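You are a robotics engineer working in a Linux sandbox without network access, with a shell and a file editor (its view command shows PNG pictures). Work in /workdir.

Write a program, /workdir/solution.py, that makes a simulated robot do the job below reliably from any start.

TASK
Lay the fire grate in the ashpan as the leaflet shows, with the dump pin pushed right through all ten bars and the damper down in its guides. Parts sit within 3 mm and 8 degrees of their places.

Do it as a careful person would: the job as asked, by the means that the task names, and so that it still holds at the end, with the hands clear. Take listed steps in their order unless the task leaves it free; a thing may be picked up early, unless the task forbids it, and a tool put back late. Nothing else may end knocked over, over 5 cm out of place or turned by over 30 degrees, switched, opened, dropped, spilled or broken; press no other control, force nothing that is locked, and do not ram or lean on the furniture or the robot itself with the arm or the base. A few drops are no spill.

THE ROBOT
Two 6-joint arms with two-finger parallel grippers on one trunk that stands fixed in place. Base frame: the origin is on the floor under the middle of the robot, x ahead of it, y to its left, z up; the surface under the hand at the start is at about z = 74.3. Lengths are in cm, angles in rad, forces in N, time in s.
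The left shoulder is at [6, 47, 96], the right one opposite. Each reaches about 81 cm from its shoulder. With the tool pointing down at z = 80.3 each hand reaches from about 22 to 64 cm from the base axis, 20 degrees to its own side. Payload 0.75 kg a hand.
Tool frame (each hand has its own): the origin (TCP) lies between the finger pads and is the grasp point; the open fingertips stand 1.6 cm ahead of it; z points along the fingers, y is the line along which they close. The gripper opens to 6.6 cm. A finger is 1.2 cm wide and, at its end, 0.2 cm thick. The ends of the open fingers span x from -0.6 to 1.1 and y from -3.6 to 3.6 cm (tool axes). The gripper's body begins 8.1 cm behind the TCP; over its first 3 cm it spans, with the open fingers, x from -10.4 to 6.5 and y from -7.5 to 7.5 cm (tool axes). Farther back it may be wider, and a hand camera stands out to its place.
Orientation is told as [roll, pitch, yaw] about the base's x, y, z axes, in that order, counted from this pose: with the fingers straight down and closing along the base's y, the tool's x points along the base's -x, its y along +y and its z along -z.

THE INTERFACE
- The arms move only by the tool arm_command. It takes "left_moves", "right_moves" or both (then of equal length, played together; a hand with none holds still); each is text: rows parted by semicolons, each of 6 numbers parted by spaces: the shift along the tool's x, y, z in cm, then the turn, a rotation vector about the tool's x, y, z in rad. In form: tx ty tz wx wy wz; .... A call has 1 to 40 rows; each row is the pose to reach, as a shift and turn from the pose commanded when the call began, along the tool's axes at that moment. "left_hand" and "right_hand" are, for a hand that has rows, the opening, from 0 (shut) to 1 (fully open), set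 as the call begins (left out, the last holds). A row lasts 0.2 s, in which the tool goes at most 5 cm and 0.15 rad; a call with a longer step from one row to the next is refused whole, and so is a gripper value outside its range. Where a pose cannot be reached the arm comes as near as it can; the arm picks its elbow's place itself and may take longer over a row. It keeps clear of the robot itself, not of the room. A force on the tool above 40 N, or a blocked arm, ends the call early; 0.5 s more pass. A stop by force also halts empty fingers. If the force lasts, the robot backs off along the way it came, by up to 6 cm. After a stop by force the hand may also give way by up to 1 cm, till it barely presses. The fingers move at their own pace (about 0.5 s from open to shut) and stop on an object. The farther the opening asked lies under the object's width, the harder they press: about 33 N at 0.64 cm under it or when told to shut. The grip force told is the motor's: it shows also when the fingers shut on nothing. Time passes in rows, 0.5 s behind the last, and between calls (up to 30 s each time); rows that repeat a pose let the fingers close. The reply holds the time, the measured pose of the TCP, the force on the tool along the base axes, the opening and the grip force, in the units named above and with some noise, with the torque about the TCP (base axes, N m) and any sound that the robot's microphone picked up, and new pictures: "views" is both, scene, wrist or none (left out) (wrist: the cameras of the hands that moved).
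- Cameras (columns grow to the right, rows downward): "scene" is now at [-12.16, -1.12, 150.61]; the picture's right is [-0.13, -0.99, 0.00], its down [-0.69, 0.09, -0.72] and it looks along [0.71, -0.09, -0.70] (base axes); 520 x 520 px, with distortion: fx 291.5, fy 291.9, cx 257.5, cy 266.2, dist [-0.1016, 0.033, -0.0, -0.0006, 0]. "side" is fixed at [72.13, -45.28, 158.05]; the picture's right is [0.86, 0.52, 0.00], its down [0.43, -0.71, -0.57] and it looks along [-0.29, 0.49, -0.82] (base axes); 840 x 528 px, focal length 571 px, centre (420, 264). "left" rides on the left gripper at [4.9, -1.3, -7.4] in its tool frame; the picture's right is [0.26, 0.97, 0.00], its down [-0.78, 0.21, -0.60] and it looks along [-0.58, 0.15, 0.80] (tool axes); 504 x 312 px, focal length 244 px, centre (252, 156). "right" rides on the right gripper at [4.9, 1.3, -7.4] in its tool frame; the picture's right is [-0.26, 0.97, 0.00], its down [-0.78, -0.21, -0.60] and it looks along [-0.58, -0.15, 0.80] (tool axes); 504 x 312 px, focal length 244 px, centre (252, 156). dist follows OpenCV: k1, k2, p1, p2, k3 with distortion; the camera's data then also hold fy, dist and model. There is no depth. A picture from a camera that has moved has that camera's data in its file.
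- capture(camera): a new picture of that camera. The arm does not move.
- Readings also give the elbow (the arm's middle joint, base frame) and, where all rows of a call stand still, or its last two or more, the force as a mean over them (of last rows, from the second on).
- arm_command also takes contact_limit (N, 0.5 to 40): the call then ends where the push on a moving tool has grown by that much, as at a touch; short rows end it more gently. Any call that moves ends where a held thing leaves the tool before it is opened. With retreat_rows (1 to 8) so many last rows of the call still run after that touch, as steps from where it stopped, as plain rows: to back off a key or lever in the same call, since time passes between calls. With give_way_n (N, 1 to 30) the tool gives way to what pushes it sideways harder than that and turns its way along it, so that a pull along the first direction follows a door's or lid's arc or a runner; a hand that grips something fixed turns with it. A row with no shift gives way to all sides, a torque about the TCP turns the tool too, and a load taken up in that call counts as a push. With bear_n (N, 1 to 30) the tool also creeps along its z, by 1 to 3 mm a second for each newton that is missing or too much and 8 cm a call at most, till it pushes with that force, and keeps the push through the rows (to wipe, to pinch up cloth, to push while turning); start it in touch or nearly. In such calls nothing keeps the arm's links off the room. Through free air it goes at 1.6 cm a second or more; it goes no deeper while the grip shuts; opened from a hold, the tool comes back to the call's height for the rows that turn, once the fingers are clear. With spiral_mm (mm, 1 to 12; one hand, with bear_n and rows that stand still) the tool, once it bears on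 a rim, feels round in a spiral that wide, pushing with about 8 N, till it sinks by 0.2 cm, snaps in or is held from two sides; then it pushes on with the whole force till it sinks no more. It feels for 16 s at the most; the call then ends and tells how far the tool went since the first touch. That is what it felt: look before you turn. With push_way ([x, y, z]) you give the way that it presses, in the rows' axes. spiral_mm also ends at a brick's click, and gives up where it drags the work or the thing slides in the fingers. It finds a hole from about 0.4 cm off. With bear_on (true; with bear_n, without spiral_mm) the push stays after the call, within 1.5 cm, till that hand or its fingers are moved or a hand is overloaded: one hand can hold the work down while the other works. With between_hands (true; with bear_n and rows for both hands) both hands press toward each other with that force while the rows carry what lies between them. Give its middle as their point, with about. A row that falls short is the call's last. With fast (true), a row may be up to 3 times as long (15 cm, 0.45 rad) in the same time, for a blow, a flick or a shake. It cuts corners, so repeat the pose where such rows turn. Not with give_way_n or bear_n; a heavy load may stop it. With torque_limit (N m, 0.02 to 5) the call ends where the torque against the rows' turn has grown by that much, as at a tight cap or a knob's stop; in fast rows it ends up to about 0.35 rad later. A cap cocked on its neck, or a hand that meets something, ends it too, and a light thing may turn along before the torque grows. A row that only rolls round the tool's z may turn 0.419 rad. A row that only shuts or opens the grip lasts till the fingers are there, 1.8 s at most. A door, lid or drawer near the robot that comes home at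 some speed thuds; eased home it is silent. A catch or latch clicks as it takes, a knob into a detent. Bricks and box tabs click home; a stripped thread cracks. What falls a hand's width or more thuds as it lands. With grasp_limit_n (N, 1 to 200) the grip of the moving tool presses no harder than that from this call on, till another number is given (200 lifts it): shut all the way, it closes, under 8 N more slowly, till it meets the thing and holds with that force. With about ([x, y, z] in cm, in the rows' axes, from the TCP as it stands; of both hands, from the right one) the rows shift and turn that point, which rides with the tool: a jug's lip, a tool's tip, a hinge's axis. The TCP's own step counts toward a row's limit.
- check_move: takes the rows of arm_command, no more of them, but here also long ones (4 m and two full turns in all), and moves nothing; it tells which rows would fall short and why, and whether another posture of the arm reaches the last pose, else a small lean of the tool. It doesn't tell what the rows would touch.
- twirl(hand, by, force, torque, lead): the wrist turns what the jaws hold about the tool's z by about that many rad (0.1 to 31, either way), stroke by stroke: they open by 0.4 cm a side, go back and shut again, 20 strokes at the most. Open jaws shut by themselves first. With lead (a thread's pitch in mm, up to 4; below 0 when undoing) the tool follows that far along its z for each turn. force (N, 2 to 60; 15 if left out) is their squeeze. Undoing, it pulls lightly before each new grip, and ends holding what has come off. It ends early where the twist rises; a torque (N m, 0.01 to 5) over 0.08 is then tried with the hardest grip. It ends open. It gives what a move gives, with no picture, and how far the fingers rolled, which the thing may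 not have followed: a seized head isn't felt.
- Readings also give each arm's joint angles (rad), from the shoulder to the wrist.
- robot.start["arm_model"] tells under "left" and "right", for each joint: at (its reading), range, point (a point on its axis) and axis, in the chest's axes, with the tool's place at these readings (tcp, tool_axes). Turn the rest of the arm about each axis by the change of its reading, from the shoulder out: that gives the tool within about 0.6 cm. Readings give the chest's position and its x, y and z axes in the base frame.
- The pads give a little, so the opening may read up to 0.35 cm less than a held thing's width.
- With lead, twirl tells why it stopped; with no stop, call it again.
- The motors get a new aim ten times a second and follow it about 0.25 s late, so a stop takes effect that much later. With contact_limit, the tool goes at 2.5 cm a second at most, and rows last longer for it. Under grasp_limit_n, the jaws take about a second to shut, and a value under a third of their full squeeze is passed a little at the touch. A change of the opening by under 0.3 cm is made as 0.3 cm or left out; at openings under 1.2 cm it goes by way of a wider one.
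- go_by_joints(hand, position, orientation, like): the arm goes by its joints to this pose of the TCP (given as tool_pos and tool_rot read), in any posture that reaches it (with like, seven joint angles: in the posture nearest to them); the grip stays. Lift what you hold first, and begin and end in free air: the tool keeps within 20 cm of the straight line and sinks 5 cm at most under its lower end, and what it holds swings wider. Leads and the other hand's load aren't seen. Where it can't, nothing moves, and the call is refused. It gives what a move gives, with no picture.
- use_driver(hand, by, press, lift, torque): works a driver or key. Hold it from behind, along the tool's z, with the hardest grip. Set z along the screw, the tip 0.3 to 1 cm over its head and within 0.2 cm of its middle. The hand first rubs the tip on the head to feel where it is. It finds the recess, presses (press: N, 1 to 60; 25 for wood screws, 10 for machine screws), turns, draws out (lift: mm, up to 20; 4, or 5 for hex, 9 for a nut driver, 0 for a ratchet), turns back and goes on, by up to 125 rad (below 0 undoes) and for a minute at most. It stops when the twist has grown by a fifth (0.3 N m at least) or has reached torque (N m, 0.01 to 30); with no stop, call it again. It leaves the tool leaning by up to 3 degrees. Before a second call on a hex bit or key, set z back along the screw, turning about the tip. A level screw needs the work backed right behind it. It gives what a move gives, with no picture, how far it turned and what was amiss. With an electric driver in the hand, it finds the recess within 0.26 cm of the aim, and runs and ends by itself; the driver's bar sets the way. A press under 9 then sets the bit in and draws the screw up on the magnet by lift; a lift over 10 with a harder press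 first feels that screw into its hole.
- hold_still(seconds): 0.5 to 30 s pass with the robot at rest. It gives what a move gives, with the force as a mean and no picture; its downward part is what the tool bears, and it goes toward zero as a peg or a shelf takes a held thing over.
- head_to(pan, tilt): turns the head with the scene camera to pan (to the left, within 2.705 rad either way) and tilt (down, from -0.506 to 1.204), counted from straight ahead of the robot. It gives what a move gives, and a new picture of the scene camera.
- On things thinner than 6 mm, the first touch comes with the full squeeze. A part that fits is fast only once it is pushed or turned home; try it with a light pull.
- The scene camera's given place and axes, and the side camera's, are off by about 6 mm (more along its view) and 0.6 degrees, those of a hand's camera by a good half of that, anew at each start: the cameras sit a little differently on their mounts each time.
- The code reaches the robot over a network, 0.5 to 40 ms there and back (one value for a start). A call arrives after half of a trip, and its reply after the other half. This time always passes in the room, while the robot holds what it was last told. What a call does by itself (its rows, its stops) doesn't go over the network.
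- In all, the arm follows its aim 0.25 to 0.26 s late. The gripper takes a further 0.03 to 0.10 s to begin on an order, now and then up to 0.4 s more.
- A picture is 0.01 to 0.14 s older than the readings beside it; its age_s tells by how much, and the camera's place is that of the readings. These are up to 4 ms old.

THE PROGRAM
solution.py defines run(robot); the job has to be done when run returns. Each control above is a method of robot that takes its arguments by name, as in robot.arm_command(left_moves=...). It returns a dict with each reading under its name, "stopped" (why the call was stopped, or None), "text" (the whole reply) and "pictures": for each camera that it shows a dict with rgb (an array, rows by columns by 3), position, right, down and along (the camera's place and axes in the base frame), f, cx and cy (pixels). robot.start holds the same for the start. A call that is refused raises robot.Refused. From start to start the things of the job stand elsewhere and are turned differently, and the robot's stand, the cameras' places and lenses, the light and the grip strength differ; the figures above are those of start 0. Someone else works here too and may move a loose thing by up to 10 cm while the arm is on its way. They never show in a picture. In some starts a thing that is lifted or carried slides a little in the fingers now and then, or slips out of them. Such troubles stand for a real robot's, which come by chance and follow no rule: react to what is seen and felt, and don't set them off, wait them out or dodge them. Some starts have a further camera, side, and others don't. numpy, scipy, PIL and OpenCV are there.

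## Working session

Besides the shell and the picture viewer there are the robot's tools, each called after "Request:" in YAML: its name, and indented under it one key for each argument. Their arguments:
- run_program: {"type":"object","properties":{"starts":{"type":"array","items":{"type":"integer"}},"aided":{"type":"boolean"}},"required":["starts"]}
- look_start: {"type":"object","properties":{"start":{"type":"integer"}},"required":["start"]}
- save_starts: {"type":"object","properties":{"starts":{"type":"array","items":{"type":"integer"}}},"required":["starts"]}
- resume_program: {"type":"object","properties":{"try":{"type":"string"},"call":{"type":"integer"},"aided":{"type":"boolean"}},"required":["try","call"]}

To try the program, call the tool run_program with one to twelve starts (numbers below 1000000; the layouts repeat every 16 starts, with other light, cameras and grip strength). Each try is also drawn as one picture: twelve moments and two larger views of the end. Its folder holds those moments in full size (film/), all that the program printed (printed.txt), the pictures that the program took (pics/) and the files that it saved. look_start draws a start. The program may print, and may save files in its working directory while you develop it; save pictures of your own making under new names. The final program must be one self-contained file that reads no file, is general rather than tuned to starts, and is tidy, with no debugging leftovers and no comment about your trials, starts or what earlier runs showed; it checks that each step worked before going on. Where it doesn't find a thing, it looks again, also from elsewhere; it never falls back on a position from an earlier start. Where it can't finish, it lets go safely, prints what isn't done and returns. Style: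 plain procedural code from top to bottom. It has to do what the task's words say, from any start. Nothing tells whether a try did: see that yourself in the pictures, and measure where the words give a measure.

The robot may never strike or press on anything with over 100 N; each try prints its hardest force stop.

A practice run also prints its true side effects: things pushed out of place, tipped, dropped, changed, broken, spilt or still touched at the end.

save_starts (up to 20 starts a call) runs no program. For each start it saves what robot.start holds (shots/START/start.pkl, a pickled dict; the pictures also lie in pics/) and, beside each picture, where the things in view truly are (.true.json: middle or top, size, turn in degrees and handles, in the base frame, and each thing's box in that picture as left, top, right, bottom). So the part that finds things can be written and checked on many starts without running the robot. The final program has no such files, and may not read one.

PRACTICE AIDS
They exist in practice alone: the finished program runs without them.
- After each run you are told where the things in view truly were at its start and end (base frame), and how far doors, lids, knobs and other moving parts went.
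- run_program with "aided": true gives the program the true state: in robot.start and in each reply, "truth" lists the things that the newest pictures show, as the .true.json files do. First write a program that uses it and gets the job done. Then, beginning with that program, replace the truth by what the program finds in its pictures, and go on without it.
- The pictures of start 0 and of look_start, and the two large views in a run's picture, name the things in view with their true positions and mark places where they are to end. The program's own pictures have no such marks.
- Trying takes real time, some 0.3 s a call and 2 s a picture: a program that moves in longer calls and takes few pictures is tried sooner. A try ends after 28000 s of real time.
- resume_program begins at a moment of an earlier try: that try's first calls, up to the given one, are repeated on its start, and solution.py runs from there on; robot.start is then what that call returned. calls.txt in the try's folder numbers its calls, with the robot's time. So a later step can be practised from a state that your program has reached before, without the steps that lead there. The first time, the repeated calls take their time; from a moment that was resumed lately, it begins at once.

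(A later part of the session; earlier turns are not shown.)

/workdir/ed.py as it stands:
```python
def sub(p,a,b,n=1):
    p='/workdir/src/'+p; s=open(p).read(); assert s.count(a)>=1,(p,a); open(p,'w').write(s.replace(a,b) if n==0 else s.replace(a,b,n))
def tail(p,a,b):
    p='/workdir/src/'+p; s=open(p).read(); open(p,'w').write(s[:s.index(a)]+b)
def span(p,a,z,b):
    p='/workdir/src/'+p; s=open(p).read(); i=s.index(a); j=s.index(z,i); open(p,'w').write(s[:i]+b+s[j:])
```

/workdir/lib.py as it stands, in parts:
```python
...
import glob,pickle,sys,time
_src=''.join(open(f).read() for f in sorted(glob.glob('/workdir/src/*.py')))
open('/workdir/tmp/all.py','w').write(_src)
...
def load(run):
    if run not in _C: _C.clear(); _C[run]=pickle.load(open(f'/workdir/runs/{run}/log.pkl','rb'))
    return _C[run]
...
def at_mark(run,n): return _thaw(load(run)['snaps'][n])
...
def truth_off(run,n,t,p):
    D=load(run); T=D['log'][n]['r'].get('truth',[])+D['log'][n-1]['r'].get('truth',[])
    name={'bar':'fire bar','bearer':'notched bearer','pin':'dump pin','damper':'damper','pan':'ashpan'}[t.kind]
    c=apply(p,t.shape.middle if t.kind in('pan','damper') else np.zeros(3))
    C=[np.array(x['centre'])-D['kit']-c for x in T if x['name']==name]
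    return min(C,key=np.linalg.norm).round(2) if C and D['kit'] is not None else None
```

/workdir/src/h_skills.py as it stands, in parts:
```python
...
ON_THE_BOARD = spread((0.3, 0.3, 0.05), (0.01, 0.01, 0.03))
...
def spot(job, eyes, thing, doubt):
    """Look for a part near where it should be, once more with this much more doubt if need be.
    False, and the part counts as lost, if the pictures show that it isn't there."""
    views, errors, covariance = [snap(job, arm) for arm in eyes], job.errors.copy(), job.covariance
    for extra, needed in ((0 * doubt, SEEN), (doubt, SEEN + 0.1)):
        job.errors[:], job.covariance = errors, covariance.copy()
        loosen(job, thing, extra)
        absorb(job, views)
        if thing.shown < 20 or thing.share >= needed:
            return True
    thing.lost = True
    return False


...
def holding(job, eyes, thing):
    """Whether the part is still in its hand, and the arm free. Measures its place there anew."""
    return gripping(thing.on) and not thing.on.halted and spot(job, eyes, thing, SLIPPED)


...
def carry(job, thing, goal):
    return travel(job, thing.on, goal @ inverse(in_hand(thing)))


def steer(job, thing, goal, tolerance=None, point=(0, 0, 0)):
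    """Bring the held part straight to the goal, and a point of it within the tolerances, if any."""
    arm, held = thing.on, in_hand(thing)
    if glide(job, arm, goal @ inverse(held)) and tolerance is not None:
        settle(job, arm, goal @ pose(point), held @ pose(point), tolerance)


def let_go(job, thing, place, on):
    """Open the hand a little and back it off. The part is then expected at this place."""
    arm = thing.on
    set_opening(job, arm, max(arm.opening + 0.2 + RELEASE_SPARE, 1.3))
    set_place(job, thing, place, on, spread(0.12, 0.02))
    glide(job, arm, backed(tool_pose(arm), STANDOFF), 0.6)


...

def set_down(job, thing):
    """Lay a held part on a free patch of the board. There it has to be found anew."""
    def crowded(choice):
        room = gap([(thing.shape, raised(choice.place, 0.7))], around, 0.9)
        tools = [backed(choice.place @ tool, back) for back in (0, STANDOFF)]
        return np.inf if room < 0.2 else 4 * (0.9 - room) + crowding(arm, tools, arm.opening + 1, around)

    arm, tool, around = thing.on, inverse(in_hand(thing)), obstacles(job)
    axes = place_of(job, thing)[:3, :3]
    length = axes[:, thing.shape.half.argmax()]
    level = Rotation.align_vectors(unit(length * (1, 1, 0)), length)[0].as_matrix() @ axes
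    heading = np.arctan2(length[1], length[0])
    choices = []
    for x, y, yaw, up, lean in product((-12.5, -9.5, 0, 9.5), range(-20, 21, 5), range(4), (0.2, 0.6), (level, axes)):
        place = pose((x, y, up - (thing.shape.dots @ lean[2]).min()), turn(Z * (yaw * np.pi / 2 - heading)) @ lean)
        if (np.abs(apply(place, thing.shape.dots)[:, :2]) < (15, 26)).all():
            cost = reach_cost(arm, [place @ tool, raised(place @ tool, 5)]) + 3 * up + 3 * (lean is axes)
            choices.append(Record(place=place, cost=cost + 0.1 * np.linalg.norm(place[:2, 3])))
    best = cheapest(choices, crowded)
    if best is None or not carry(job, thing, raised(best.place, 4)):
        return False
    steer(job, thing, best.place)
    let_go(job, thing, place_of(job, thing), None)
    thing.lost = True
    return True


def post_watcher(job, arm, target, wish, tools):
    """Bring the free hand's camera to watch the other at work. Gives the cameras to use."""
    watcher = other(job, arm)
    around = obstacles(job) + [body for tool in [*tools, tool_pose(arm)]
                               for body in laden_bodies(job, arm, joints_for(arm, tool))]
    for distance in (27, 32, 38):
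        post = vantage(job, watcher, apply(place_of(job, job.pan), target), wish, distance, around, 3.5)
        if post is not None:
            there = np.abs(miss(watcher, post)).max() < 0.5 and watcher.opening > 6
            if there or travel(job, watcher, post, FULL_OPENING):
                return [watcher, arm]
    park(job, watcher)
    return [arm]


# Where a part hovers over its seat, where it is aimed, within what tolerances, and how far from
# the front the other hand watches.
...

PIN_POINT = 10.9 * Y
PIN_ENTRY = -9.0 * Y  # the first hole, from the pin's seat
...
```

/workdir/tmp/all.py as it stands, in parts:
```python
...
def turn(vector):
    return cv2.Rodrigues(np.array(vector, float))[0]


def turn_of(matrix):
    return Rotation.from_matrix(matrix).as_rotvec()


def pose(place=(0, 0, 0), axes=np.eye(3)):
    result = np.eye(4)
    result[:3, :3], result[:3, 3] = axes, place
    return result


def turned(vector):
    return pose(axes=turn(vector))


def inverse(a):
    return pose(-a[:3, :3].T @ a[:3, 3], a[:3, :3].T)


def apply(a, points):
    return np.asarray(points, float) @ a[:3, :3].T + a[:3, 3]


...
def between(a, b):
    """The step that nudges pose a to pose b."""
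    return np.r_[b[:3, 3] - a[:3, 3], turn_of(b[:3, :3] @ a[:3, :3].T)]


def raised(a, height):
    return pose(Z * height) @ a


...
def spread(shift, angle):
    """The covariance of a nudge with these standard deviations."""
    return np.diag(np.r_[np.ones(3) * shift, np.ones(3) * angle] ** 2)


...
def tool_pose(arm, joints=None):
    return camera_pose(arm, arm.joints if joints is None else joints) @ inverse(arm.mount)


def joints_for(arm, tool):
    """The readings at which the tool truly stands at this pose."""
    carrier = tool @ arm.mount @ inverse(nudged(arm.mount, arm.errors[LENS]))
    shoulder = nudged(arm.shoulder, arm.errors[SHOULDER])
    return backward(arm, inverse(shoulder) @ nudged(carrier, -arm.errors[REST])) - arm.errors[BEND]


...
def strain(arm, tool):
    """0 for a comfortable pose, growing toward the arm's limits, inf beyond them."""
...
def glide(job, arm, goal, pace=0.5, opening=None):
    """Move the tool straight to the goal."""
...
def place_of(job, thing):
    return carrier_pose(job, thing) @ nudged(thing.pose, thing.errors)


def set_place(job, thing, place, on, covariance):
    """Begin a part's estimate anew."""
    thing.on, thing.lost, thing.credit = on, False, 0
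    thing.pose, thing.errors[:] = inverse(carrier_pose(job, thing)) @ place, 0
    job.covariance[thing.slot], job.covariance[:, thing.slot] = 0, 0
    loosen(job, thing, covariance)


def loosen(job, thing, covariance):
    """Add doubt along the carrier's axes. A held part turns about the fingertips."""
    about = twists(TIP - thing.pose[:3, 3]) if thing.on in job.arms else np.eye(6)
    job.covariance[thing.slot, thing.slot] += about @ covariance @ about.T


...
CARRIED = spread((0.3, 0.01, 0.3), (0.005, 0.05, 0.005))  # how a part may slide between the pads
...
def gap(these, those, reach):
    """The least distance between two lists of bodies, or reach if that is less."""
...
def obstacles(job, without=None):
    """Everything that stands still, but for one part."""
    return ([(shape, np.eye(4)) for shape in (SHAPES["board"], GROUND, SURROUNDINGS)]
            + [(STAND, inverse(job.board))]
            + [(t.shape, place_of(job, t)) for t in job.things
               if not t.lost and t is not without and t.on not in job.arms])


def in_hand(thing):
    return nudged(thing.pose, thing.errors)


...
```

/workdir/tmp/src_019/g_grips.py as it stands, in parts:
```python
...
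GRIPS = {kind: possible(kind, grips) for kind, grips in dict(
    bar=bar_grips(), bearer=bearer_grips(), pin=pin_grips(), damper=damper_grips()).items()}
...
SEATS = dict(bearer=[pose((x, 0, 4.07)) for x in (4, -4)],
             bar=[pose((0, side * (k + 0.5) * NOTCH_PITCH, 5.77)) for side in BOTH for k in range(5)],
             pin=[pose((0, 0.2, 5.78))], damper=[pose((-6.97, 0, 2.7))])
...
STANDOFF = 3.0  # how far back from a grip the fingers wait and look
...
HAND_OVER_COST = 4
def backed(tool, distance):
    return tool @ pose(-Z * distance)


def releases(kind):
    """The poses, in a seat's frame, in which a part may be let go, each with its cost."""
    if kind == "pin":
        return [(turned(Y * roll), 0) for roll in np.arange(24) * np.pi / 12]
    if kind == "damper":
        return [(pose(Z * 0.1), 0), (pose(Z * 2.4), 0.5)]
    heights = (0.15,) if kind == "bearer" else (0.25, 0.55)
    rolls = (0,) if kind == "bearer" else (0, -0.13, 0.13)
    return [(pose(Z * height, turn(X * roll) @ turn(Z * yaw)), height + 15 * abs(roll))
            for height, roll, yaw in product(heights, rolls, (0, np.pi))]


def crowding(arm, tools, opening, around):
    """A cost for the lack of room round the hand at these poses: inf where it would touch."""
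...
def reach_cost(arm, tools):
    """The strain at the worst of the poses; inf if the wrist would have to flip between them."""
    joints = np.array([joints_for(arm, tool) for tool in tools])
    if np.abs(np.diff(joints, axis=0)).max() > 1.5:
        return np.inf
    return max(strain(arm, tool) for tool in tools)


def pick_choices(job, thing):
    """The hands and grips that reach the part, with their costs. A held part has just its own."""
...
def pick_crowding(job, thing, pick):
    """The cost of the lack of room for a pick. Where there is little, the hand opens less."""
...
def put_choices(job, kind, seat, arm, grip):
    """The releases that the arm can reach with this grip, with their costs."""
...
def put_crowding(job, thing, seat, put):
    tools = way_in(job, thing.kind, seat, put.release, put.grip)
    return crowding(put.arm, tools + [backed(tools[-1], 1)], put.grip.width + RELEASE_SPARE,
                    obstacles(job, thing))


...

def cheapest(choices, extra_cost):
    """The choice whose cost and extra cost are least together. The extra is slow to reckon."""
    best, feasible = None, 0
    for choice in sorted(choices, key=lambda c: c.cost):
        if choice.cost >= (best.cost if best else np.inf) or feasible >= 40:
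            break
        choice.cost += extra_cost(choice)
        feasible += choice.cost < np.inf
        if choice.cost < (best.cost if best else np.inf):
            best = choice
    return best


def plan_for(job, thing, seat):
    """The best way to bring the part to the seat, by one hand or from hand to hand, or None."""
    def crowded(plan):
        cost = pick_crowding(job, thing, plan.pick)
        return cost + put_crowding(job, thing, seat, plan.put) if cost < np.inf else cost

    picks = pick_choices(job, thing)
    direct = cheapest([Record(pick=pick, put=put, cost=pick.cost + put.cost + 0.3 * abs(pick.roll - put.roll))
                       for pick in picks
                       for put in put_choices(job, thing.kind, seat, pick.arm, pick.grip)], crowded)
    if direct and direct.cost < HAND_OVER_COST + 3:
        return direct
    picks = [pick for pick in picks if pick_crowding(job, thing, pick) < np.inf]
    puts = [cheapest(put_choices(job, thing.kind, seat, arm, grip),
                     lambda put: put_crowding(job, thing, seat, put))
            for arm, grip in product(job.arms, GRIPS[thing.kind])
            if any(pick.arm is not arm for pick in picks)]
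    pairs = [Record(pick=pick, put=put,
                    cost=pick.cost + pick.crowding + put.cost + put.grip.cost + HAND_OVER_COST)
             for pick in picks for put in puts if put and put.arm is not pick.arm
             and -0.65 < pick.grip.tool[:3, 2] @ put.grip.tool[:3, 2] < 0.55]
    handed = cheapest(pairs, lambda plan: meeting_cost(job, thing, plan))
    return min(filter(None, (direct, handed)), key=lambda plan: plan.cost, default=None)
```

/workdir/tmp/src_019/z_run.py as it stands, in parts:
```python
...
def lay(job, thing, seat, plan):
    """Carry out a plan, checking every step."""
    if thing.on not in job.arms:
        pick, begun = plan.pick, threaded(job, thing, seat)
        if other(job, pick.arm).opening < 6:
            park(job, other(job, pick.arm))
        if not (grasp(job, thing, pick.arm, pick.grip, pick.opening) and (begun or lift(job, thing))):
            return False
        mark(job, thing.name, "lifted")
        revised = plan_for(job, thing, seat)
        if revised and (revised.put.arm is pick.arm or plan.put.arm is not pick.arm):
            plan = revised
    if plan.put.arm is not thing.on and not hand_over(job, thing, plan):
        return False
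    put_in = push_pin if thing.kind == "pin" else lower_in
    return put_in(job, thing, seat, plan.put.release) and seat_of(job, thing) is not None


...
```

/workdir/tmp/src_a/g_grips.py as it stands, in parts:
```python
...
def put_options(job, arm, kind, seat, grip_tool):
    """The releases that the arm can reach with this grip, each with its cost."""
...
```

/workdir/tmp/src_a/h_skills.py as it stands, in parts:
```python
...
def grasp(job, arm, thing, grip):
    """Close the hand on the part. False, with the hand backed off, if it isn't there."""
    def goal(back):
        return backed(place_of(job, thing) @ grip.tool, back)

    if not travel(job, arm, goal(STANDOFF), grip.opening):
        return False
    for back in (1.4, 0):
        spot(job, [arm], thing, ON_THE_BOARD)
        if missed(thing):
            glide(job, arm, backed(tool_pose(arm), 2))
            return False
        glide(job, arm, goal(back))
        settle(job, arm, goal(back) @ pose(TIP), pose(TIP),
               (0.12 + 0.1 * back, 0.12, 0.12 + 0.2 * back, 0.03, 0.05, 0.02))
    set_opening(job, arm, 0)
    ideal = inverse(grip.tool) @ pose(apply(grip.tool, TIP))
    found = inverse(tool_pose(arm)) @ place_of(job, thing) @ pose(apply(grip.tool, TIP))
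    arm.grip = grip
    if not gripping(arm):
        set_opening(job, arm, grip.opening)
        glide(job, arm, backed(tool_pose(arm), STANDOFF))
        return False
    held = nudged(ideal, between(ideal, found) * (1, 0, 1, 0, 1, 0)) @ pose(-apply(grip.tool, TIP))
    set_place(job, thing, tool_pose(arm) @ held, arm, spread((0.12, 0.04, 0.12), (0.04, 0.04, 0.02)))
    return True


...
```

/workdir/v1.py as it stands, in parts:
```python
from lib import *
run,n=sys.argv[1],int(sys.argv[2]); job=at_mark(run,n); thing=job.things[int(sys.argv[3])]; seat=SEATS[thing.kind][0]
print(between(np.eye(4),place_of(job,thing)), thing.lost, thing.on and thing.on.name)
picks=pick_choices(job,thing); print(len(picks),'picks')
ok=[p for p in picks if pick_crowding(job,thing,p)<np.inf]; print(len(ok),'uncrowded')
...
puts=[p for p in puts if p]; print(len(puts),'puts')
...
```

```bash
cd /workdir; rm -rf tmp/src_020; cp -r src tmp/src_020; cat > tmp/e1.py <<'EOF'
import sys; sys.path.insert(0,'/workdir')
from ed import *
span('h_skills.py','# Where a part hovers over its seat','PIN_POINT = ','''def line_up(job, eyes, thing, goal, tolerance, point=(0, 0, 0)):
    """Look and steer in turn until a point of the held part stands at the goal. False if it slipped."""
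    for _ in range(3):
        if not holding(job, eyes, thing):
            return False
        lack = between(place_of(job, thing) @ pose(point), goal() @ pose(point))
        if np.all(np.abs(lack) < 1.5 * np.array(tolerance)):
            break
        steer(job, thing, goal(), tolerance, point)
    return True


# Where a part hovers over its seat, where it is aimed, within what tolerances, and how far from
# the front the other hand watches.
STATIONS = dict(bearer=(5.0 * Z, 3.3 * Z, (0.07, 0.15, 0.2, 0.025, 0.04, 0.01), 0.55),
                bar=(3.2 * Z, 1.9 * Z, (0.15, 0.1, 0.2, 0.04, 0.025, 0.02), 0.1))


def lower_in(job, thing, seat, release):
    """Set a held bearer or bar down into its notches."""
    def goal(shift):
        return place_of(job, job.pan) @ seat @ pose(shift, release[:3, :3])

    def height():
        return between(goal(release[:3, 3]), place_of(job, thing))[2]

    arm, (hover, aim, tolerance, ahead) = thing.on, STATIONS[thing.kind]
    tools = [goal(shift) @ inverse(in_hand(thing)) for shift in (hover + 3 * Z, 0 * Z)]
    if not carry(job, thing, goal(hover)):
        return False
    eyes = post_watcher(job, arm, (seat[0, 3], 0, 5.5), (ahead, -0.8 * arm.side, -0.6), tools)
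    for _ in range(3):
        if not line_up(job, eyes, thing, lambda: goal(aim), tolerance):
            return False
        trail = arm.trail
        steer(job, thing, goal(release[:3, 3]))
        for limit in (1.5, 1.0, 0.6):
            if 0.15 < height() < limit:
                steer(job, thing, goal(release[:3, 3]))
        if not holding(job, eyes, thing):
            return False
        if height() < 0.5:
            seated = place_of(job, job.pan) @ seat @ turned(Z * turn_of(release[:3, :3])[2])
            let_go(job, thing, seated, job.pan)
            return spot(job, eyes, thing, spread(0.5, 0.1))
        arm.trail = trail
        glide(job, arm, raised(tool_pose(arm), hover[2] - height() - release[2, 3]))
        loosen(job, thing, CARRIED)
    return False


def slide_damper(job, thing, seat, release):
    """Slide the held damper down its guides. It goes in tipped: the low corner feels its way down
    the pan's wall, which leads it behind the lip, and across to its guide, which centres the rest."""
    def corner(side):
        return np.array([0, 6 * side, -2.2])

    def goal(ahead, outward, height, tip):
        frame = pose(corner(side) + (ahead, outward * side, height), turn((-tip * side, -0.03, 0)))
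        return place_of(job, job.pan) @ seat @ frame @ pose(-corner(side))

    def heights():
        here = inverse(place_of(job, job.pan) @ seat) @ place_of(job, thing)
        return apply(here, [corner(side), corner(-side)])[:, 2] + 2.2

    def feel(*stops):
        for stop in stops:
            steer(job, thing, goal(*stop))
            arm.trail = trail
        loosen(job, thing, spread(0.08, 0.025))
        return holding(job, eyes, thing)

    arm, side = thing.on, thing.on.side
    tools = [goal(-1, 0, height, 0) @ inverse(in_hand(thing)) for height in (8, 0)]
    if not carry(job, thing, goal(-1, -0.3, 4.7, 0.1)):
        return False
    eyes = post_watcher(job, arm, (seat[0, 3], 0, 5.5), (0.35, -0.8 * arm.side, -0.6), tools)
    for _ in range(4):
        if not line_up(job, eyes, thing, lambda: goal(-0.35, -0.3, 4.4, 0.1),
                       (0.15, 0.12, 0.2, 0.02, 0.03, 0.008), corner(side)):
            return False
        trail = arm.trail
        if not feel((0.22, -0.3, 4.3, 0.1), (0.2, -0.3, 2.7, 0.1)):
            return False
        if heights()[0] < 3.2 and not feel((0.15, 0.3, 2.7, 0.1), (0.12, 0.25, 2.3, 0.02)):
            return False
        if heights().max() < 3.1 and not feel((0.03, 0, 1.2, 0), (0, 0, 0, 0)):
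            return False
        if heights().max() < 0.9:
            let_go(job, thing, place_of(job, job.pan) @ seat, job.pan)
            return spot(job, eyes, thing, spread(0.5, 0.1))
        glide(job, arm, raised(tool_pose(arm), 4.7 - heights().min()))
        arm.trail, side = trail, -side
        loosen(job, thing, CARRIED)
    return False


''')
sub('g_grips.py','''        return [(pose(Z * 0.1), 0), (pose(Z * 2.4), 0.5)]''','''        return [(pose(Z * 0.1), 0)]''')
sub('z_run.py','''    put_in = push_pin if thing.kind == "pin" else lower_in
''','''    put_in = dict(pin=push_pin, damper=slide_damper).get(thing.kind, lower_in)
''')
sub('lib.py' if 0 else 'z_run.py','x','x')
EOF
python tmp/e1.py; python - <<'EOF'
s=open('/workdir/lib.py').read()
s=s.replace("    D=load(run); T=D['log'][n]","    D=load(run)\n    if D['kit'] is None: return None\n    T=D['log'][n]")
open('/workdir/lib.py','w').write(s)
EOF
for a in "020_start2 508" "020_start4 536" "020_start6 426" "020_start2 590" "020_start4 670"; do echo $a; python v1.py $a 14 | cut -c1-150 | awk '/picks|uncrowded|puts/ {print; n=0; next} n++<5'; done
```

```text
020_start2 508
[-19.018 -14.453   0.812   0.453  -2.176   1.343] False None
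69 picks
8 uncrowded
right 3.1 0.0 w 4.4 head [-0.616  0.788  0.   ] close [ 0.  0. -1.] tip [-0.55  0.    0.  ] 0
right 3.4 0.0 w 4.4 head [-0.616  0.788  0.   ] close [ 0.  0. -1.] tip [-0.55 -2.    0.  ] 0
right 4.2 0.0 w 4.4 head [-0.616  0.788  0.   ] close [0. 0. 1.] tip [-0.55 -2.    0.  ] 0
right 3.7 0.6 w 4.4 head [-0.616  0.788  0.   ] close [ 0.  0. -1.] tip [-0.55  2.    0.  ] 0
right 4.7 0.0 w 4.4 head [-0.616  0.788  0.   ] close [ 0.  0. -1.] tip [-0.55 -4.    0.  ] 0
68 puts
right 0.0 w 1.4 head [ 0.  0. -1.] close [ 0. -1.  0.] tip [-1.4  0.  -0.1] 0.1
right 0.0 w 1.4 head [ 0.259  0.    -0.966] close [ 0. -1.  0.] tip [-1.4  0.  -0.1] 0.1
right 0.0 w 1.4 head [ 0.259  0.    -0.966] close [0. 1. 0.] tip [-1.4  0.  -0.1] 0.1
right 0.0 w 1.4 head [ 0.259  0.25  -0.933] close [ 0.    -0.966 -0.259] tip [-1.4    0.181 -0.076] 0.1
right 0.0 w 1.4 head [ 0.259  0.25  -0.933] close [0.    0.966 0.259] tip [-1.4    0.181 -0.076] 0.1
020_start4 536
[-18.468  -7.985   3.71   -0.098  -1.288  -0.388] False right
1 picks
1 uncrowded
right 0 0 w 4.4 head [-0.98  -0.142 -0.139] close [-0.141  0.004  0.99 ] tip [-0.502  1.947 -0.081] 0
53 puts
left 0.0 w 1.4 head [ 0.259  0.    -0.966] close [ 0. -1.  0.] tip [-1.4  0.  -0.1] 0.1
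left 0.0 w 1.4 head [ 0.259  0.    -0.966] close [0. 1. 0.] tip [-1.4  0.  -0.1] 0.1
left 0.0 w 1.4 head [ 0.259 -0.25  -0.933] close [ 0.    -0.966  0.259] tip [-1.4   -0.181 -0.076] 0.1
left 0.0 w 1.4 head [ 0.259 -0.25  -0.933] close [ 0.     0.966 -0.259] tip [-1.4   -0.181 -0.076] 0.1
left 0.0 w 1.4 head [ 0.5    0.    -0.866] close [ 0. -1.  0.] tip [-1.4  0.  -0.1] 0.1
020_start6 426
[-16.207 -10.637   1.342  -0.801  -0.477  -2.546] False None
181 picks
10 uncrowded
right 1.6 1.0 w 0.3 head [ 0.    -0.788 -0.616] close [-1.  0.  0.] tip [0.  1.8 1.1] 0
right 1.5 1.1 w 0.3 head [ 0.    -0.707 -0.707] close [-1.  0.  0.] tip [0.  1.8 1.1] 0
right 2.3 0.4 w 0.3 head [ 0.    -0.788 -0.616] close [-1.  0.  0.] tip [0.  3.  1.1] 0
right 1.6 1.1 w 0.3 head [ 0.    -0.788 -0.616] close [1. 0. 0.] tip [0.  1.8 1.1] 0
right 2.3 0.7 w 0.3 head [ 0.    -0.788 -0.616] close [1. 0. 0.] tip [0.  3.  1.1] 0
65 puts
right 0.0 w 1.4 head [ 0.  0. -1.] close [ 0. -1.  0.] tip [-1.4  0.  -0.1] 0.1
right 0.0 w 1.4 head [ 0.259  0.    -0.966] close [ 0. -1.  0.] tip [-1.4  0.  -0.1] 0.1
right 0.0 w 1.4 head [ 0.259  0.    -0.966] close [0. 1. 0.] tip [-1.4  0.  -0.1] 0.1
right 0.0 w 1.4 head [ 0.259  0.25  -0.933] close [ 0.    -0.966 -0.259] tip [-1.4    0.181 -0.076] 0.1
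right 0.0 w 1.4 head [ 0.259  0.25  -0.933] close [0.    0.966 0.259] tip [-1.4    0.181 -0.076] 0.1
020_start2 590
[-8.65  -2.602  0.479  0.289  1.473 -0.265] False None
263 picks
38 uncrowded
right 0.5 0.1 w 1.4 head [0.707 0.5   0.5  ] close [ 0.    -0.707  0.707] tip [-1.4    0.495  1.095] 0
left 0.6 0.0 w 1.4 head [0.707 0.    0.707] close [ 0.  1. -0.] tip [-1.4  0.   1.3] 0
left 0.6 0.0 w 1.4 head [0.707 0.183 0.683] close [ 0.     0.966 -0.259] tip [-1.4    0.181  1.276] 0
right 0.7 0.0 w 1.4 head [0.707 0.183 0.683] close [ 0.     0.966 -0.259] tip [-1.4    0.181  1.276] 0
right 0.7 0.0 w 1.4 head [0.707 0.    0.707] close [ 0.  1. -0.] tip [-1.4  0.   1.3] 0
69 puts
right 0.0 w 1.4 head [ 0.  0. -1.] close [ 0. -1.  0.] tip [-1.4  0.  -0.1] 0.1
right 0.0 w 1.4 head [ 0.259  0.    -0.966] close [ 0. -1.  0.] tip [-1.4  0.  -0.1] 0.1
right 0.0 w 1.4 head [ 0.259  0.    -0.966] close [0. 1. 0.] tip [-1.4  0.  -0.1] 0.1
right 0.0 w 1.4 head [ 0.259  0.25  -0.933] close [ 0.    -0.966 -0.259] tip [-1.4    0.181 -0.076] 0.1
right 0.0 w 1.4 head [ 0.259  0.25  -0.933] close [0.    0.966 0.259] tip [-1.4    0.181 -0.076] 0.1
020_start4 670
[ 0.002 15.072  0.932  1.221  1.204 -1.219] False None
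170 picks
66 uncrowded
left 0.6 0.0 w 1.4 head [0.707 0.354 0.612] close [ 0.     0.866 -0.5  ] tip [-1.4    0.35   1.206] 0
left 0.6 0.0 w 1.4 head [0.707 0.183 0.683] close [ 0.     0.966 -0.259] tip [-1.4    0.181  1.276] 0
left 0.6 0.0 w 1.4 head [0.707 0.    0.707] close [ 0.  1. -0.] tip [-1.4  0.   1.3] 0
left 0.6 0.0 w 1.4 head [ 0.707 -0.183  0.683] close [0.    0.966 0.259] tip [-1.4   -0.181  1.276] 0
left 0.8 0.0 w 1.4 head [0.848 0.375 0.375] close [ 0.     0.707 -0.707] tip [-1.4    0.495  1.095] 0
54 puts
left 0.0 w 1.4 head [ 0.259  0.    -0.966] close [ 0. -1.  0.] tip [-1.4  0.  -0.1] 0.1
left 0.0 w 1.4 head [ 0.259  0.    -0.966] close [0. 1. 0.] tip [-1.4  0.  -0.1] 0.1
left 0.0 w 1.4 head [ 0.259 -0.25  -0.933] close [ 0.    -0.966  0.259] tip [-1.4   -0.181 -0.076] 0.1
left 0.0 w 1.4 head [ 0.259 -0.25  -0.933] close [ 0.     0.966 -0.259] tip [-1.4   -0.181 -0.076] 0.1
left 0.0 w 1.4 head [ 0.5    0.    -0.866] close [ 0. -1.  0.] tip [-1.4  0.  -0.1] 0.1
```

```bash
cd /workdir; cat > tmp/e2.py <<'EOF'
import sys; sys.path.insert(0,'/workdir')
from ed import *
span('h_skills.py','def set_down(','def post_watcher','''def resting_axes(job, thing):
    """Ways to lay a held part down, each with its cost: on a face, or else much as it is held."""
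    axes, along = place_of(job, thing)[:3, :3], thing.shape.half.argmax()
    length = axes[:, along]
    as_held = turn(-Z * np.arctan2(length[1], length[0])) @ axes
    level = turn(Y * np.arcsin(length[2])) @ as_held
    faces = [turn(X * quarter * np.pi / 2) @ np.roll(np.eye(3), -along, 0) for quarter in range(4)]
    return [(turn(Z * eighth * np.pi / 4) @ lean, cost + 0.5 * np.abs(lean[2]) @ thing.shape.half)
            for lean, cost in [*((face, 0) for face in faces), (level, 1.5), (as_held, 4)]
            for eighth in range(8)]


def set_down(job, thing, seat=None):
    """Lay a held part on a free patch of the board, if possible so that one hand can then take it
    to the seat. There it has to be found anew."""
    def awkward(choice):
        room = gap([(thing.shape, raised(choice.place, 0.7))], around, 0.9)
        if room < 0.2:
            return np.inf
        tools = [backed(choice.place @ tool, back) for back in (0, STANDOFF)]
        regrips = [put.cost + put.grip.cost + reach_cost(put.arm, [choice.place @ put.grip.tool])
                   for put in puts if (choice.place @ put.grip.tool)[2, 2] < -0.6]
        return (4 * (0.9 - room) + crowding(arm, tools, arm.opening + 1, around)
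                + min([HAND_OVER_COST + 3, *regrips]))

    arm, tool, around = thing.on, inverse(in_hand(thing)), obstacles(job)
    puts = [] if seat is None else put_options(job, thing, seat, job.arms)
    choices = []
    for (axes, cost), x, y, up in product(resting_axes(job, thing), (-12.5, -10, 0, 9.5),
                                          range(-20, 21, 5), (0.2, 0.6)):
        place = pose((x, y, up - (thing.shape.dots @ axes[2]).min()), axes)
        if (place @ tool)[2, 2] < -0.45 and (np.abs(apply(place, thing.shape.dots)[:, :2]) < (15, 26)).all():
            cost += reach_cost(arm, [place @ tool, raised(place @ tool, 5)]) + 3 * up
            choices.append(Record(place=place, cost=cost + 0.1 * np.linalg.norm(place[:2, 3])))
    best = cheapest(choices, awkward, 150)
    if best is None or not carry(job, thing, raised(best.place, 4)):
        return False
    steer(job, thing, best.place)
    let_go(job, thing, place_of(job, thing), None)
    spot(job, [arm], thing, ON_THE_BOARD)
    thing.lost = True
    return True


''')
sub('h_skills.py','''    spot(job, [arm], thing, ON_THE_BOARD)
    thing.lost = True''','''    thing.lost = True''')
sub('g_grips.py','def cheapest(choices, extra_cost):','def cheapest(choices, extra_cost, most=40):')
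sub('g_grips.py','feasible >= 40','feasible >= most')
sub('g_grips.py','''def plan_for(''','''def put_options(job, thing, seat, arms):
    """The best way into the seat for each hand and grip that has one."""
    puts = [cheapest(put_choices(job, thing.kind, seat, arm, grip),
                     lambda put: put_crowding(job, thing, seat, put))
            for arm, grip in product(arms, GRIPS[thing.kind])]
    return [put for put in puts if put]


def plan_for(''')
span('g_grips.py','''    puts = [cheapest(put_choices(job, thing.kind, seat, arm, grip),
                     lambda put: put_crowding(job, thing, seat, put))
            for arm, grip in product(job.arms''','''    pairs = ''','''    puts = put_options(job, thing, seat, [arm for arm in job.arms
                                          if any(pick.arm is not arm for pick in picks)])
''')
sub('g_grips.py','for put in puts if put and put.arm is not pick.arm','for put in puts if put.arm is not pick.arm')
EOF
python tmp/e2.py; cat > w1.py <<'EOF'
from lib import *
# dev: where would set_down put the part after the cheapest pick, and is there a plan from there
run,n=sys.argv[1],int(sys.argv[2]); job=at_mark(run,n); thing=job.things[int(sys.argv[3])]; seat=SEATS[thing.kind][0]
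t0=time.time()
pick=cheapest(pick_choices(job,thing),lambda p:pick_crowding(job,thing,p)); print('pick',pick.arm.name,pick.cost,pick.grip.tool[:3,2],time.time()-t0)
arm=pick.arm; place=place_of(job,thing); arm.joints=joints_for(arm,raised(place@pick.grip.tool,4)); arm.grip=pick.grip; arm.opening=pick.grip.width-0.2
set_place(job,thing,raised(place,4),arm,spread(0.1,0.01))
class Stop(Exception): pass
def carry(job,thing,goal):
    set_place(job,thing,raised(goal,-4.2),None,spread(0.1,0.01)); raise Stop
try: print(set_down(job,thing,seat))
except Stop: pass
print(place_of(job,thing),time.time()-t0)
plan=plan_for(job,thing,seat); print(plan and (plan.cost,plan.pick.arm.name,plan.put.arm.name,plan.pick.grip.tool[:3,2]),time.time()-t0)
EOF
python w1.py 020_start2 590 14; python w1.py 020_start4 670 14;  python w1.py 020_start2 508 14;  python w1.py 020_start6 426 14
```

```text
pick right 0.6060371413898238 [0.707 0.5   0.5  ] 1.0514447689056396
pick left 0.6348591875851208 [0.707 0.354 0.612] 0.6218981742858887
pick right 3.066748643748273 [-0.616  0.788  0.   ] 0.2935774326324463
pick right 2.581720548694469 [ 0.    -0.788 -0.616] 1.7417619228363037Traceback (most recent call last):
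  File "/workdir/w1.py", line 11, in <module>
    try: print(set_down(job,thing,seat))
               ~~~~~~~~^^^^^^^^^^^^^^^^
  File "/workdir/tmp/all.py", line 1718, in set_down
    best = cheapest(choices, awkward, 150)
  File "/workdir/tmp/all.py", line 1541, in cheapest
    choice.cost += extra_cost(choice)
                   ~~~~~~~~~~^^^^^^^^
  File "/workdir/tmp/all.py", line 1704, in awkward
    regrips = [put.cost + put.grip.cost + reach_cost(put.arm, [choice.place @ put.grip.tool])
                                          ~~~~~~~~~~^^^^^^^^^^^^^^^^^^^^^^^^^^^^^^^^^^^^^^^^^
  File "/workdir/tmp/all.py", line 1455, in reach_cost
    if np.abs(np.diff(joints, axis=0)).max() > 1.5:
       ~~~~~~~~~~~~~~~~~~~~~~~~~~~~~~~~~~~^^
    return umr_maximum(a, axis, None, out, keepdims, initial, where)
ValueError: zero-size array to reduction operation maximum which has no identity
Traceback (most recent call last):
  File "/workdir/w1.py", line 11, in <module>
    try: print(set_down(job,thing,seat))
               ~~~~~~~~^^^^^^^^^^^^^^^^
  File "/workdir/tmp/all.py", line 1718, in set_down
    best = cheapest(choices, awkward, 150)
  File "/workdir/tmp/all.py", line 1541, in cheapest
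    choice.cost += extra_cost(choice)
                   ~~~~~~~~~~^^^^^^^^
  File "/workdir/tmp/all.py", line 1704, in awkward
    regrips = [put.cost + put.grip.cost + reach_cost(put.arm, [choice.place @ put.grip.tool])
                                          ~~~~~~~~~~^^^^^^^^^^^^^^^^^^^^^^^^^^^^^^^^^^^^^^^^^
  File "/workdir/tmp/all.py", line 1455, in reach_cost
    if np.abs(np.diff(joints, axis=0)).max() > 1.5:
       ~~~~~~~~~~~~~~~~~~~~~~~~~~~~~~~~~~~^^
ValueError: zero-size array to reduction operation maximum which has no identity
Traceback (most recent call last):
  File "/workdir/w1.py", line 11, in <module>
    try: print(set_down(job,thing,seat))
               ~~~~~~~~^^^^^^^^^^^^^^^^
  File "/workdir/tmp/all.py", line 1719, in set_down
    if best is None or not carry(job, thing, raised(best.place, 4)):
                           ~~~~~^^^^^^^^^^^^^^^^^^^^^^^^^^^^^^^^^^^
  File "/workdir/tmp/all.py", line 1654, in carry
    return travel(job, thing.on, goal @ inverse(in_hand(thing)))
  File "/workdir/tmp/all.py", line 1049, in travel
    return go_to(job, arm, joints_for(arm, goal), opening)
  File "/workdir/tmp/all.py", line 1042, in go_to
    arrived = path is not None and follow(job, arm, path, opening)
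                                   ~~~~~~^^^^^^^^^^^^^^^^^^^^^^^^^
  File "/workdir/tmp/all.py", line 391, in follow
    stop = send(job, arm, commands + commands[-1:] * 2, opening)
  File "/workdir/tmp/all.py", line 363, in send
    reply = job.robot.arm_command(**order)
            ^^^^^^^^^^^^^^^^^^^^^
AttributeError: 'NoneType' object has no attribute 'arm_command'
Traceback (most recent call last):
  File "/workdir/w1.py", line 11, in <module>
    try: print(set_down(job,thing,seat))
               ~~~~~~~~^^^^^^^^^^^^^^^^
  File "/workdir/tmp/all.py", line 1718, in set_down
    best = cheapest(choices, awkward, 150)
  File "/workdir/tmp/all.py", line 1541, in cheapest
    choice.cost += extra_cost(choice)
                   ~~~~~~~~~~^^^^^^^^
  File "/workdir/tmp/all.py", line 1704, in awkward
    regrips = [put.cost + put.grip.cost + reach_cost(put.arm, [choice.place @ put.grip.tool])
                                          ~~~~~~~~~~^^^^^^^^^^^^^^^^^^^^^^^^^^^^^^^^^^^^^^^^^
  File "/workdir/tmp/all.py", line 1455, in reach_cost
    if np.abs(np.diff(joints, axis=0)).max() > 1.5:
       ~~~~~~~~~~~~~~~~~~~~~~~~~~~~~~~~~~~^^
ValueError: zero-size array to reduction operation maximum which has no identity
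```

Request:
look_start:
  start: 3

```text
t: 0.0
left_tool_pos: [33.85, 10.45, 103.25]
left_tool_rot: [0.011, 0.009, 0.0]
left_wrist_force: [0.2, 0.3, -0.4]
left_ft_torque: [-0.01, -0.07, 0.02]
left_opening: 6.61
left_finger_force: 0.1
left_joint angles: [0.92, 0.367, 0.0, 1.161, 0.0, 1.63, 0.918]
left_elbow: [15.9, 34.01, 121.9]
right_tool_pos: [27.3, -9.76, 106.92]
right_tool_rot: [-0.011, 0.007, 0.0]
right_wrist_force: [-0.4, -0.1, -1.5]
right_ft_torque: [0.01, -0.04, -0.01]
right_opening: 6.61
right_finger_force: 0.1
right_joint angles: [1.051, 0.257, 0.0, 1.201, 0.002, 1.696, 1.051]
right_elbow: [12.7, -35.4, 123.49]
chest position: [0.0, -0.01, 95.99]
chest axes: [[1.0, 0.0004, 0.0], [-0.0004, 1.0, 0.0], [0.0, 0.0, 1.0]]
head pan, tilt: [-0.143, 0.679]
pictures: runs/021_start3/pics/000_scene.png, runs/021_start3/pics/000_right.png, runs/021_start3/pics/000_left.png, runs/021_start3/pics/000_side.png
```

View /workdir/runs/021_start3/pics/000_side.png

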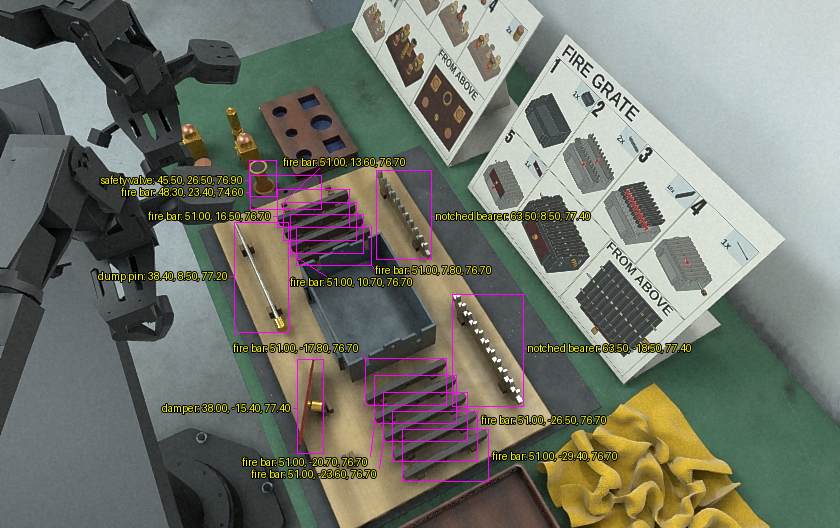

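```bash
cd /workdir; python - <<'EOF'
from ed import *
sub('h_skills.py','''put.cost + put.grip.cost + reach_cost(put.arm, [choice.place @ put.grip.tool])''','''put.cost + put.grip.cost + strain(put.arm, choice.place @ put.grip.tool)''')
s=open('w1.py').read().replace("try: print(set_down","import lib; lib.carry=carry\ntry: print(set_down"); open('w1.py','w').write(s)
EOF
python w1.py 020_start2 590 14; python w1.py 020_start4 670 14;  python w1.py 020_start2 508 14;  python w1.py 020_start6 426 14; ls runs | tr '\n' ' '
```

```text
pick right 0.6060371413898238 [0.707 0.5   0.5  ] 0.9662556648254395
[[  0.    -1.     0.     0.  ]
 [  0.     0.     1.   -15.  ]
 [ -1.     0.     0.     0.55]
 [  0.     0.     0.     1.  ]] 3.4429104328155518
None 10.45715856552124
pick left 0.6348591875851208 [0.707 0.354 0.612] 0.6052320003509521
[[ 0.    1.    0.    0.  ]
 [-0.    0.   -1.   15.  ]
 [-1.    0.    0.    0.55]
 [ 0.    0.    0.    1.  ]] 2.8842995166778564
None 7.519302606582642
pick right 3.066748643748273 [-0.616  0.788  0.   ] 0.2797269821166992
[[  0.     1.     0.     0.  ]
 [  0.     0.     1.   -15.  ]
 [  1.     0.     0.     2.25]
 [  0.     0.     0.     1.  ]] 2.9567344188690186
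(np.float64(8.615759672808052), 'right', 'left', array([-0.94 , -0.342,  0.   ])) 5.899008274078369
pick right 2.581720548694469 [ 0.    -0.788 -0.616] 1.6872241497039795
[[ -1.   -0.    0.  -10. ]
 [  0.   -1.   -0.  -10. ]
 [  0.    0.    1.    2.2]
 [  0.    0.    0.    1. ]] 4.2643373012542725
(np.float64(8.739527191636677), 'left', 'right', array([ 0.   ,  0.5  , -0.866])) 9.610392332077026
003_start13 004_start13 005_start0 005_start1 005_start11 005_start14 005_start2 005_start29 005_start3 005_start4 005_start6 005_start7 005_start8 005_start9 006_start13 007_start10 007_start13 007_start5 008_start13 009_start13 010_start13 011_start10 011_start13 012_start10 012_start13 013_start10 013_start13 014_start10 014_start13 015_start13 016_start13 017_start13 018_start0 018_start1 018_start2 018_start4 019_start1 019_start2 020_start1 020_start2 020_start4 020_start6 021_start3 
```

```bash
cd /workdir; cat > w2.py <<'EOF'
from lib import *
run,n=sys.argv[1],int(sys.argv[2]); job=at_mark(run,n); thing=job.things[14]; seat=SEATS['damper'][0]
puts=put_options(job,thing,seat,job.arms)
for p in puts:
    if p.grip.tool[0,2]>0.6: print(p.arm.name,round(p.cost,1),p.grip.tool[:3,2],p.grip.tool[:3,1])
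for x,y in ((-11,0),(-10,-8),(-10,8),(0,-15),(0,15)):
  for e in range(8):
    place=pose((x,y,0.15),turn(Z*e*np.pi/4)@turn(Y*np.pi/2))
    set_place(job,thing,place,None,spread(0.1,0.01))
    R=[]
    for put in puts:
        if (place@put.grip.tool)[2,2]<-0.6:
            s=strain(put.arm,place@put.grip.tool)
            if s<np.inf: R.append((round(float(s+put.cost),1),put.arm.name[0],round(float(pick_crowding(job,thing,Record(arm=put.arm,grip=put.grip,crowding=None))),1)))
    print(x,y,'top',place[:3,2],sorted(R)[:5])
EOF
python w2.py 020_start2 590
```

```text
right 0.1 [ 0.707  0.    -0.707] [ 0. -1.  0.]
right 0.1 [ 0.707  0.    -0.707] [0. 1. 0.]
right 0.5 [ 0.848  0.    -0.53 ] [ 0. -1.  0.]
right 0.1 [ 0.848  0.    -0.53 ] [0. 1. 0.]
right 0.1 [ 0.707  0.183 -0.683] [ 0.    -0.966 -0.259]
right 0.1 [ 0.707  0.183 -0.683] [0.    0.966 0.259]
right 0.5 [ 0.848  0.137 -0.512] [ 0.    -0.966 -0.259]
right 0.1 [ 0.848  0.137 -0.512] [0.    0.966 0.259]
right 0.1 [ 0.707  0.354 -0.612] [ 0.    -0.866 -0.5  ]
right 1.4 [ 0.707  0.5   -0.5  ] [ 0.    -0.707 -0.707]
right 1.4 [ 0.707  0.5   -0.5  ] [0.    0.707 0.707]
right 0.2 [ 0.707 -0.354 -0.612] [ 0.    -0.866  0.5  ]
right 0.1 [ 0.707 -0.354 -0.612] [ 0.     0.866 -0.5  ]
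right 0.1 [ 0.707 -0.183 -0.683] [ 0.    -0.966  0.259]
right 0.1 [ 0.707 -0.183 -0.683] [ 0.     0.966 -0.259]
right 0.5 [ 0.848 -0.137 -0.512] [ 0.    -0.966  0.259]
right 0.1 [ 0.848 -0.137 -0.512] [ 0.     0.966 -0.259]
left 0.1 [ 0.707  0.    -0.707] [ 0. -1.  0.]
left 0.1 [ 0.707  0.    -0.707] [0. 1. 0.]
left 0.5 [ 0.848  0.    -0.53 ] [ 0. -1.  0.]
left 0.1 [ 0.848  0.    -0.53 ] [0. 1. 0.]
left 1.8 [ 0.707  0.183 -0.683] [ 0.    -0.966 -0.259]
left 2.1 [ 0.707  0.183 -0.683] [0.    0.966 0.259]
left 1.1 [ 0.848  0.137 -0.512] [ 0.    -0.966 -0.259]
left 0.9 [ 0.848  0.137 -0.512] [0.    0.966 0.259]
left 0.2 [ 0.707 -0.354 -0.612] [ 0.    -0.866  0.5  ]
left 0.1 [ 0.707 -0.354 -0.612] [ 0.     0.866 -0.5  ]
left 0.1 [ 0.707 -0.183 -0.683] [ 0.    -0.966  0.259]
left 0.1 [ 0.707 -0.183 -0.683] [ 0.     0.966 -0.259]
left 0.5 [ 0.848 -0.137 -0.512] [ 0.    -0.966  0.259]
left 0.1 [ 0.848 -0.137 -0.512] [ 0.     0.966 -0.259]
-11 0 top [1. 0. 0.] [(0.1, 'r', inf), (0.1, 'r', inf), (0.5, 'r', inf), (0.9, 'r', inf), (1.3, 'r', inf)]
-11 0 top [0.707 0.707 0.   ] [(0.1, 'l', inf), (0.1, 'l', inf), (0.1, 'l', inf), (0.1, 'l', inf), (0.2, 'l', inf)]
-11 0 top [0. 1. 0.] [(0.1, 'l', 2.0), (0.1, 'l', inf), (0.1, 'l', inf), (0.3, 'l', 0.7), (0.5, 'l', 1.8)]
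-11 0 top [-0.707  0.707  0.   ] [(0.1, 'l', 0.0), (0.1, 'l', 0.4), (0.1, 'l', inf), (0.1, 'l', inf), (0.1, 'r', 0.0)]
-11 0 top [-1.  0.  0.] [(0.1, 'l', 0.0), (0.1, 'l', 1.4), (0.1, 'l', inf), (0.1, 'r', 0.0), (0.1, 'r', 0.0)]
-11 0 top [-0.707 -0.707  0.   ] [(0.1, 'r', 0.0), (0.1, 'r', inf), (0.2, 'r', 0.0), (0.3, 'r', 1.5), (0.4, 'r', 0.4)]
-11 0 top [-0. -1.  0.] [(0.1, 'r', 1.2), (0.1, 'r', inf), (0.1, 'r', inf), (0.1, 'r', inf), (0.1, 'r', inf)]
-11 0 top [ 0.707 -0.707  0.   ] [(0.1, 'r', inf), (0.1, 'r', inf), (0.1, 'r', inf), (0.1, 'r', inf), (0.1, 'r', inf)]
-10 -8 top [1. 0. 0.] [(0.1, 'r', inf), (0.1, 'r', inf), (0.1, 'r', inf), (0.1, 'r', inf), (0.1, 'r', inf)]
-10 -8 top [0.707 0.707 0.   ] [(0.1, 'r', inf), (0.2, 'l', inf), (0.2, 'r', inf), (0.3, 'r', inf), (0.5, 'l', inf)]
-10 -8 top [0. 1. 0.] [(0.1, 'l', 2.6), (0.1, 'l', inf), (0.1, 'l', inf), (0.1, 'r', 2.6), (0.1, 'r', inf)]
-10 -8 top [-0.707  0.707  0.   ] [(0.1, 'l', 0.0), (0.1, 'l', 0.0), (0.1, 'l', inf), (0.1, 'r', 0.0), (0.1, 'r', 0.0)]
-10 -8 top [-1.  0.  0.] [(0.1, 'r', 0.0), (0.1, 'r', 0.2), (0.1, 'r', 0.6), (0.1, 'r', 0.7), (0.1, 'r', 0.8)]
-10 -8 top [-0.707 -0.707  0.   ] [(0.1, 'r', 0.0), (0.1, 'r', 0.0), (0.1, 'r', 0.5), (0.1, 'r', inf), (0.2, 'r', 0.0)]
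-10 -8 top [-0. -1.  0.] [(0.1, 'r', 0.0), (0.1, 'r', 0.0), (0.1, 'r', 0.0), (0.1, 'r', 1.2), (0.1, 'r', 2.0)]
-10 -8 top [ 0.707 -0.707  0.   ] [(0.1, 'r', inf), (0.1, 'r', inf), (0.1, 'r', inf), (0.1, 'r', inf), (0.1, 'r', inf)]
-10 8 top [1. 0. 0.] [(0.2, 'l', inf), (0.2, 'l', inf), (1.1, 'l', inf), (1.3, 'l', inf), (1.6, 'r', inf)]
-10 8 top [0.707 0.707 0.   ] [(0.1, 'l', inf), (0.1, 'l', inf), (0.1, 'l', inf), (0.1, 'l', inf), (0.1, 'l', inf)]
-10 8 top [0. 1. 0.] [(0.1, 'l', 0.0), (0.1, 'l', 0.8), (0.1, 'l', 1.5), (0.4, 'l', 0.5), (0.4, 'l', 0.6)]
-10 8 top [-0.707  0.707  0.   ] [(0.1, 'l', inf), (0.1, 'r', inf), (0.2, 'l', inf), (0.2, 'l', inf), (0.2, 'l', inf)]
-10 8 top [-1.  0.  0.] [(0.1, 'l', 0.3), (0.1, 'l', 0.6), (0.1, 'l', 1.3), (0.1, 'l', 1.4), (0.1, 'l', inf)]
-10 8 top [-0.707 -0.707  0.   ] [(0.1, 'l', 0.0), (0.1, 'r', 0.0), (0.1, 'r', 0.0), (0.1, 'r', 0.0), (0.1, 'r', inf)]
-10 8 top [-0. -1.  0.] [(0.1, 'r', inf), (0.1, 'r', inf), (0.1, 'r', inf), (0.1, 'r', inf), (0.1, 'r', inf)]
-10 8 top [ 0.707 -0.707  0.   ] [(0.1, 'r', inf), (0.1, 'r', inf), (0.1, 'r', inf), (0.1, 'r', inf), (0.1, 'r', inf)]
0 -15 top [1. 0. 0.] [(0.1, 'r', 0.0), (0.2, 'r', 0.0), (0.5, 'r', 0.0), (1.1, 'r', 0.5), (1.2, 'r', 0.7)]
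0 -15 top [0.707 0.707 0.   ] [(1.7, 'r', inf), (1.8, 'r', inf)]
0 -15 top [0. 1. 0.] [(0.1, 'r', inf), (0.1, 'r', inf), (0.1, 'r', inf), (0.1, 'r', inf), (0.1, 'r', inf)]
0 -15 top [-0.707  0.707  0.   ] [(0.1, 'r', inf), (0.1, 'r', inf), (0.1, 'r', inf), (0.1, 'r', inf), (0.1, 'r', inf)]
0 -15 top [-1.  0.  0.] [(0.1, 'r', 0.6), (0.1, 'r', 0.8), (0.1, 'r', 1.8), (0.1, 'r', inf), (0.1, 'r', inf)]
0 -15 top [-0.707 -0.707  0.   ] [(0.1, 'r', 0.0), (0.1, 'r', 1.5), (0.1, 'r', 1.5), (0.2, 'r', 0.0), (0.3, 'r', 0.0)]
0 -15 top [-0. -1.  0.] [(0.1, 'r', 0.0), (0.1, 'r', 0.0), (0.1, 'r', 0.0), (0.1, 'r', 0.0), (0.1, 'r', 0.0)]
0 -15 top [ 0.707 -0.707  0.   ] [(0.1, 'r', 0.0), (0.1, 'r', 0.0), (0.1, 'r', 0.0), (0.1, 'r', 0.0), (0.1, 'r', 0.0)]
0 15 top [1. 0. 0.] []
0 15 top [0.707 0.707 0.   ] [(0.1, 'l', 0.0), (0.1, 'l', 0.0), (0.1, 'l', 1.6), (0.1, 'l', inf), (0.1, 'l', inf)]
0 15 top [0. 1. 0.] [(0.1, 'l', 0.0), (0.1, 'l', 0.0), (0.1, 'l', inf), (0.1, 'l', inf), (0.1, 'l', inf)]
0 15 top [-0.707  0.707  0.   ] [(0.1, 'l', 1.0), (0.3, 'l', 0.0), (0.6, 'l', 1.0), (0.7, 'l', 0.0), (0.7, 'l', 0.0)]
0 15 top [-1.  0.  0.] [(0.1, 'l', 0.6), (0.1, 'l', 0.6), (0.1, 'l', 1.0), (0.1, 'l', 1.1), (0.1, 'l', inf)]
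0 15 top [-0.707 -0.707  0.   ] [(0.1, 'l', inf), (0.1, 'l', inf), (0.1, 'l', inf), (0.1, 'r', inf), (0.1, 'r', inf)]
0 15 top [-0. -1.  0.] [(0.1, 'r', inf), (0.1, 'r', inf), (0.6, 'r', inf), (0.8, 'r', inf), (1.0, 'r', inf)]
0 15 top [ 0.707 -0.707  0.   ] [(2.6, 'r', inf), (2.9, 'r', inf)]
```

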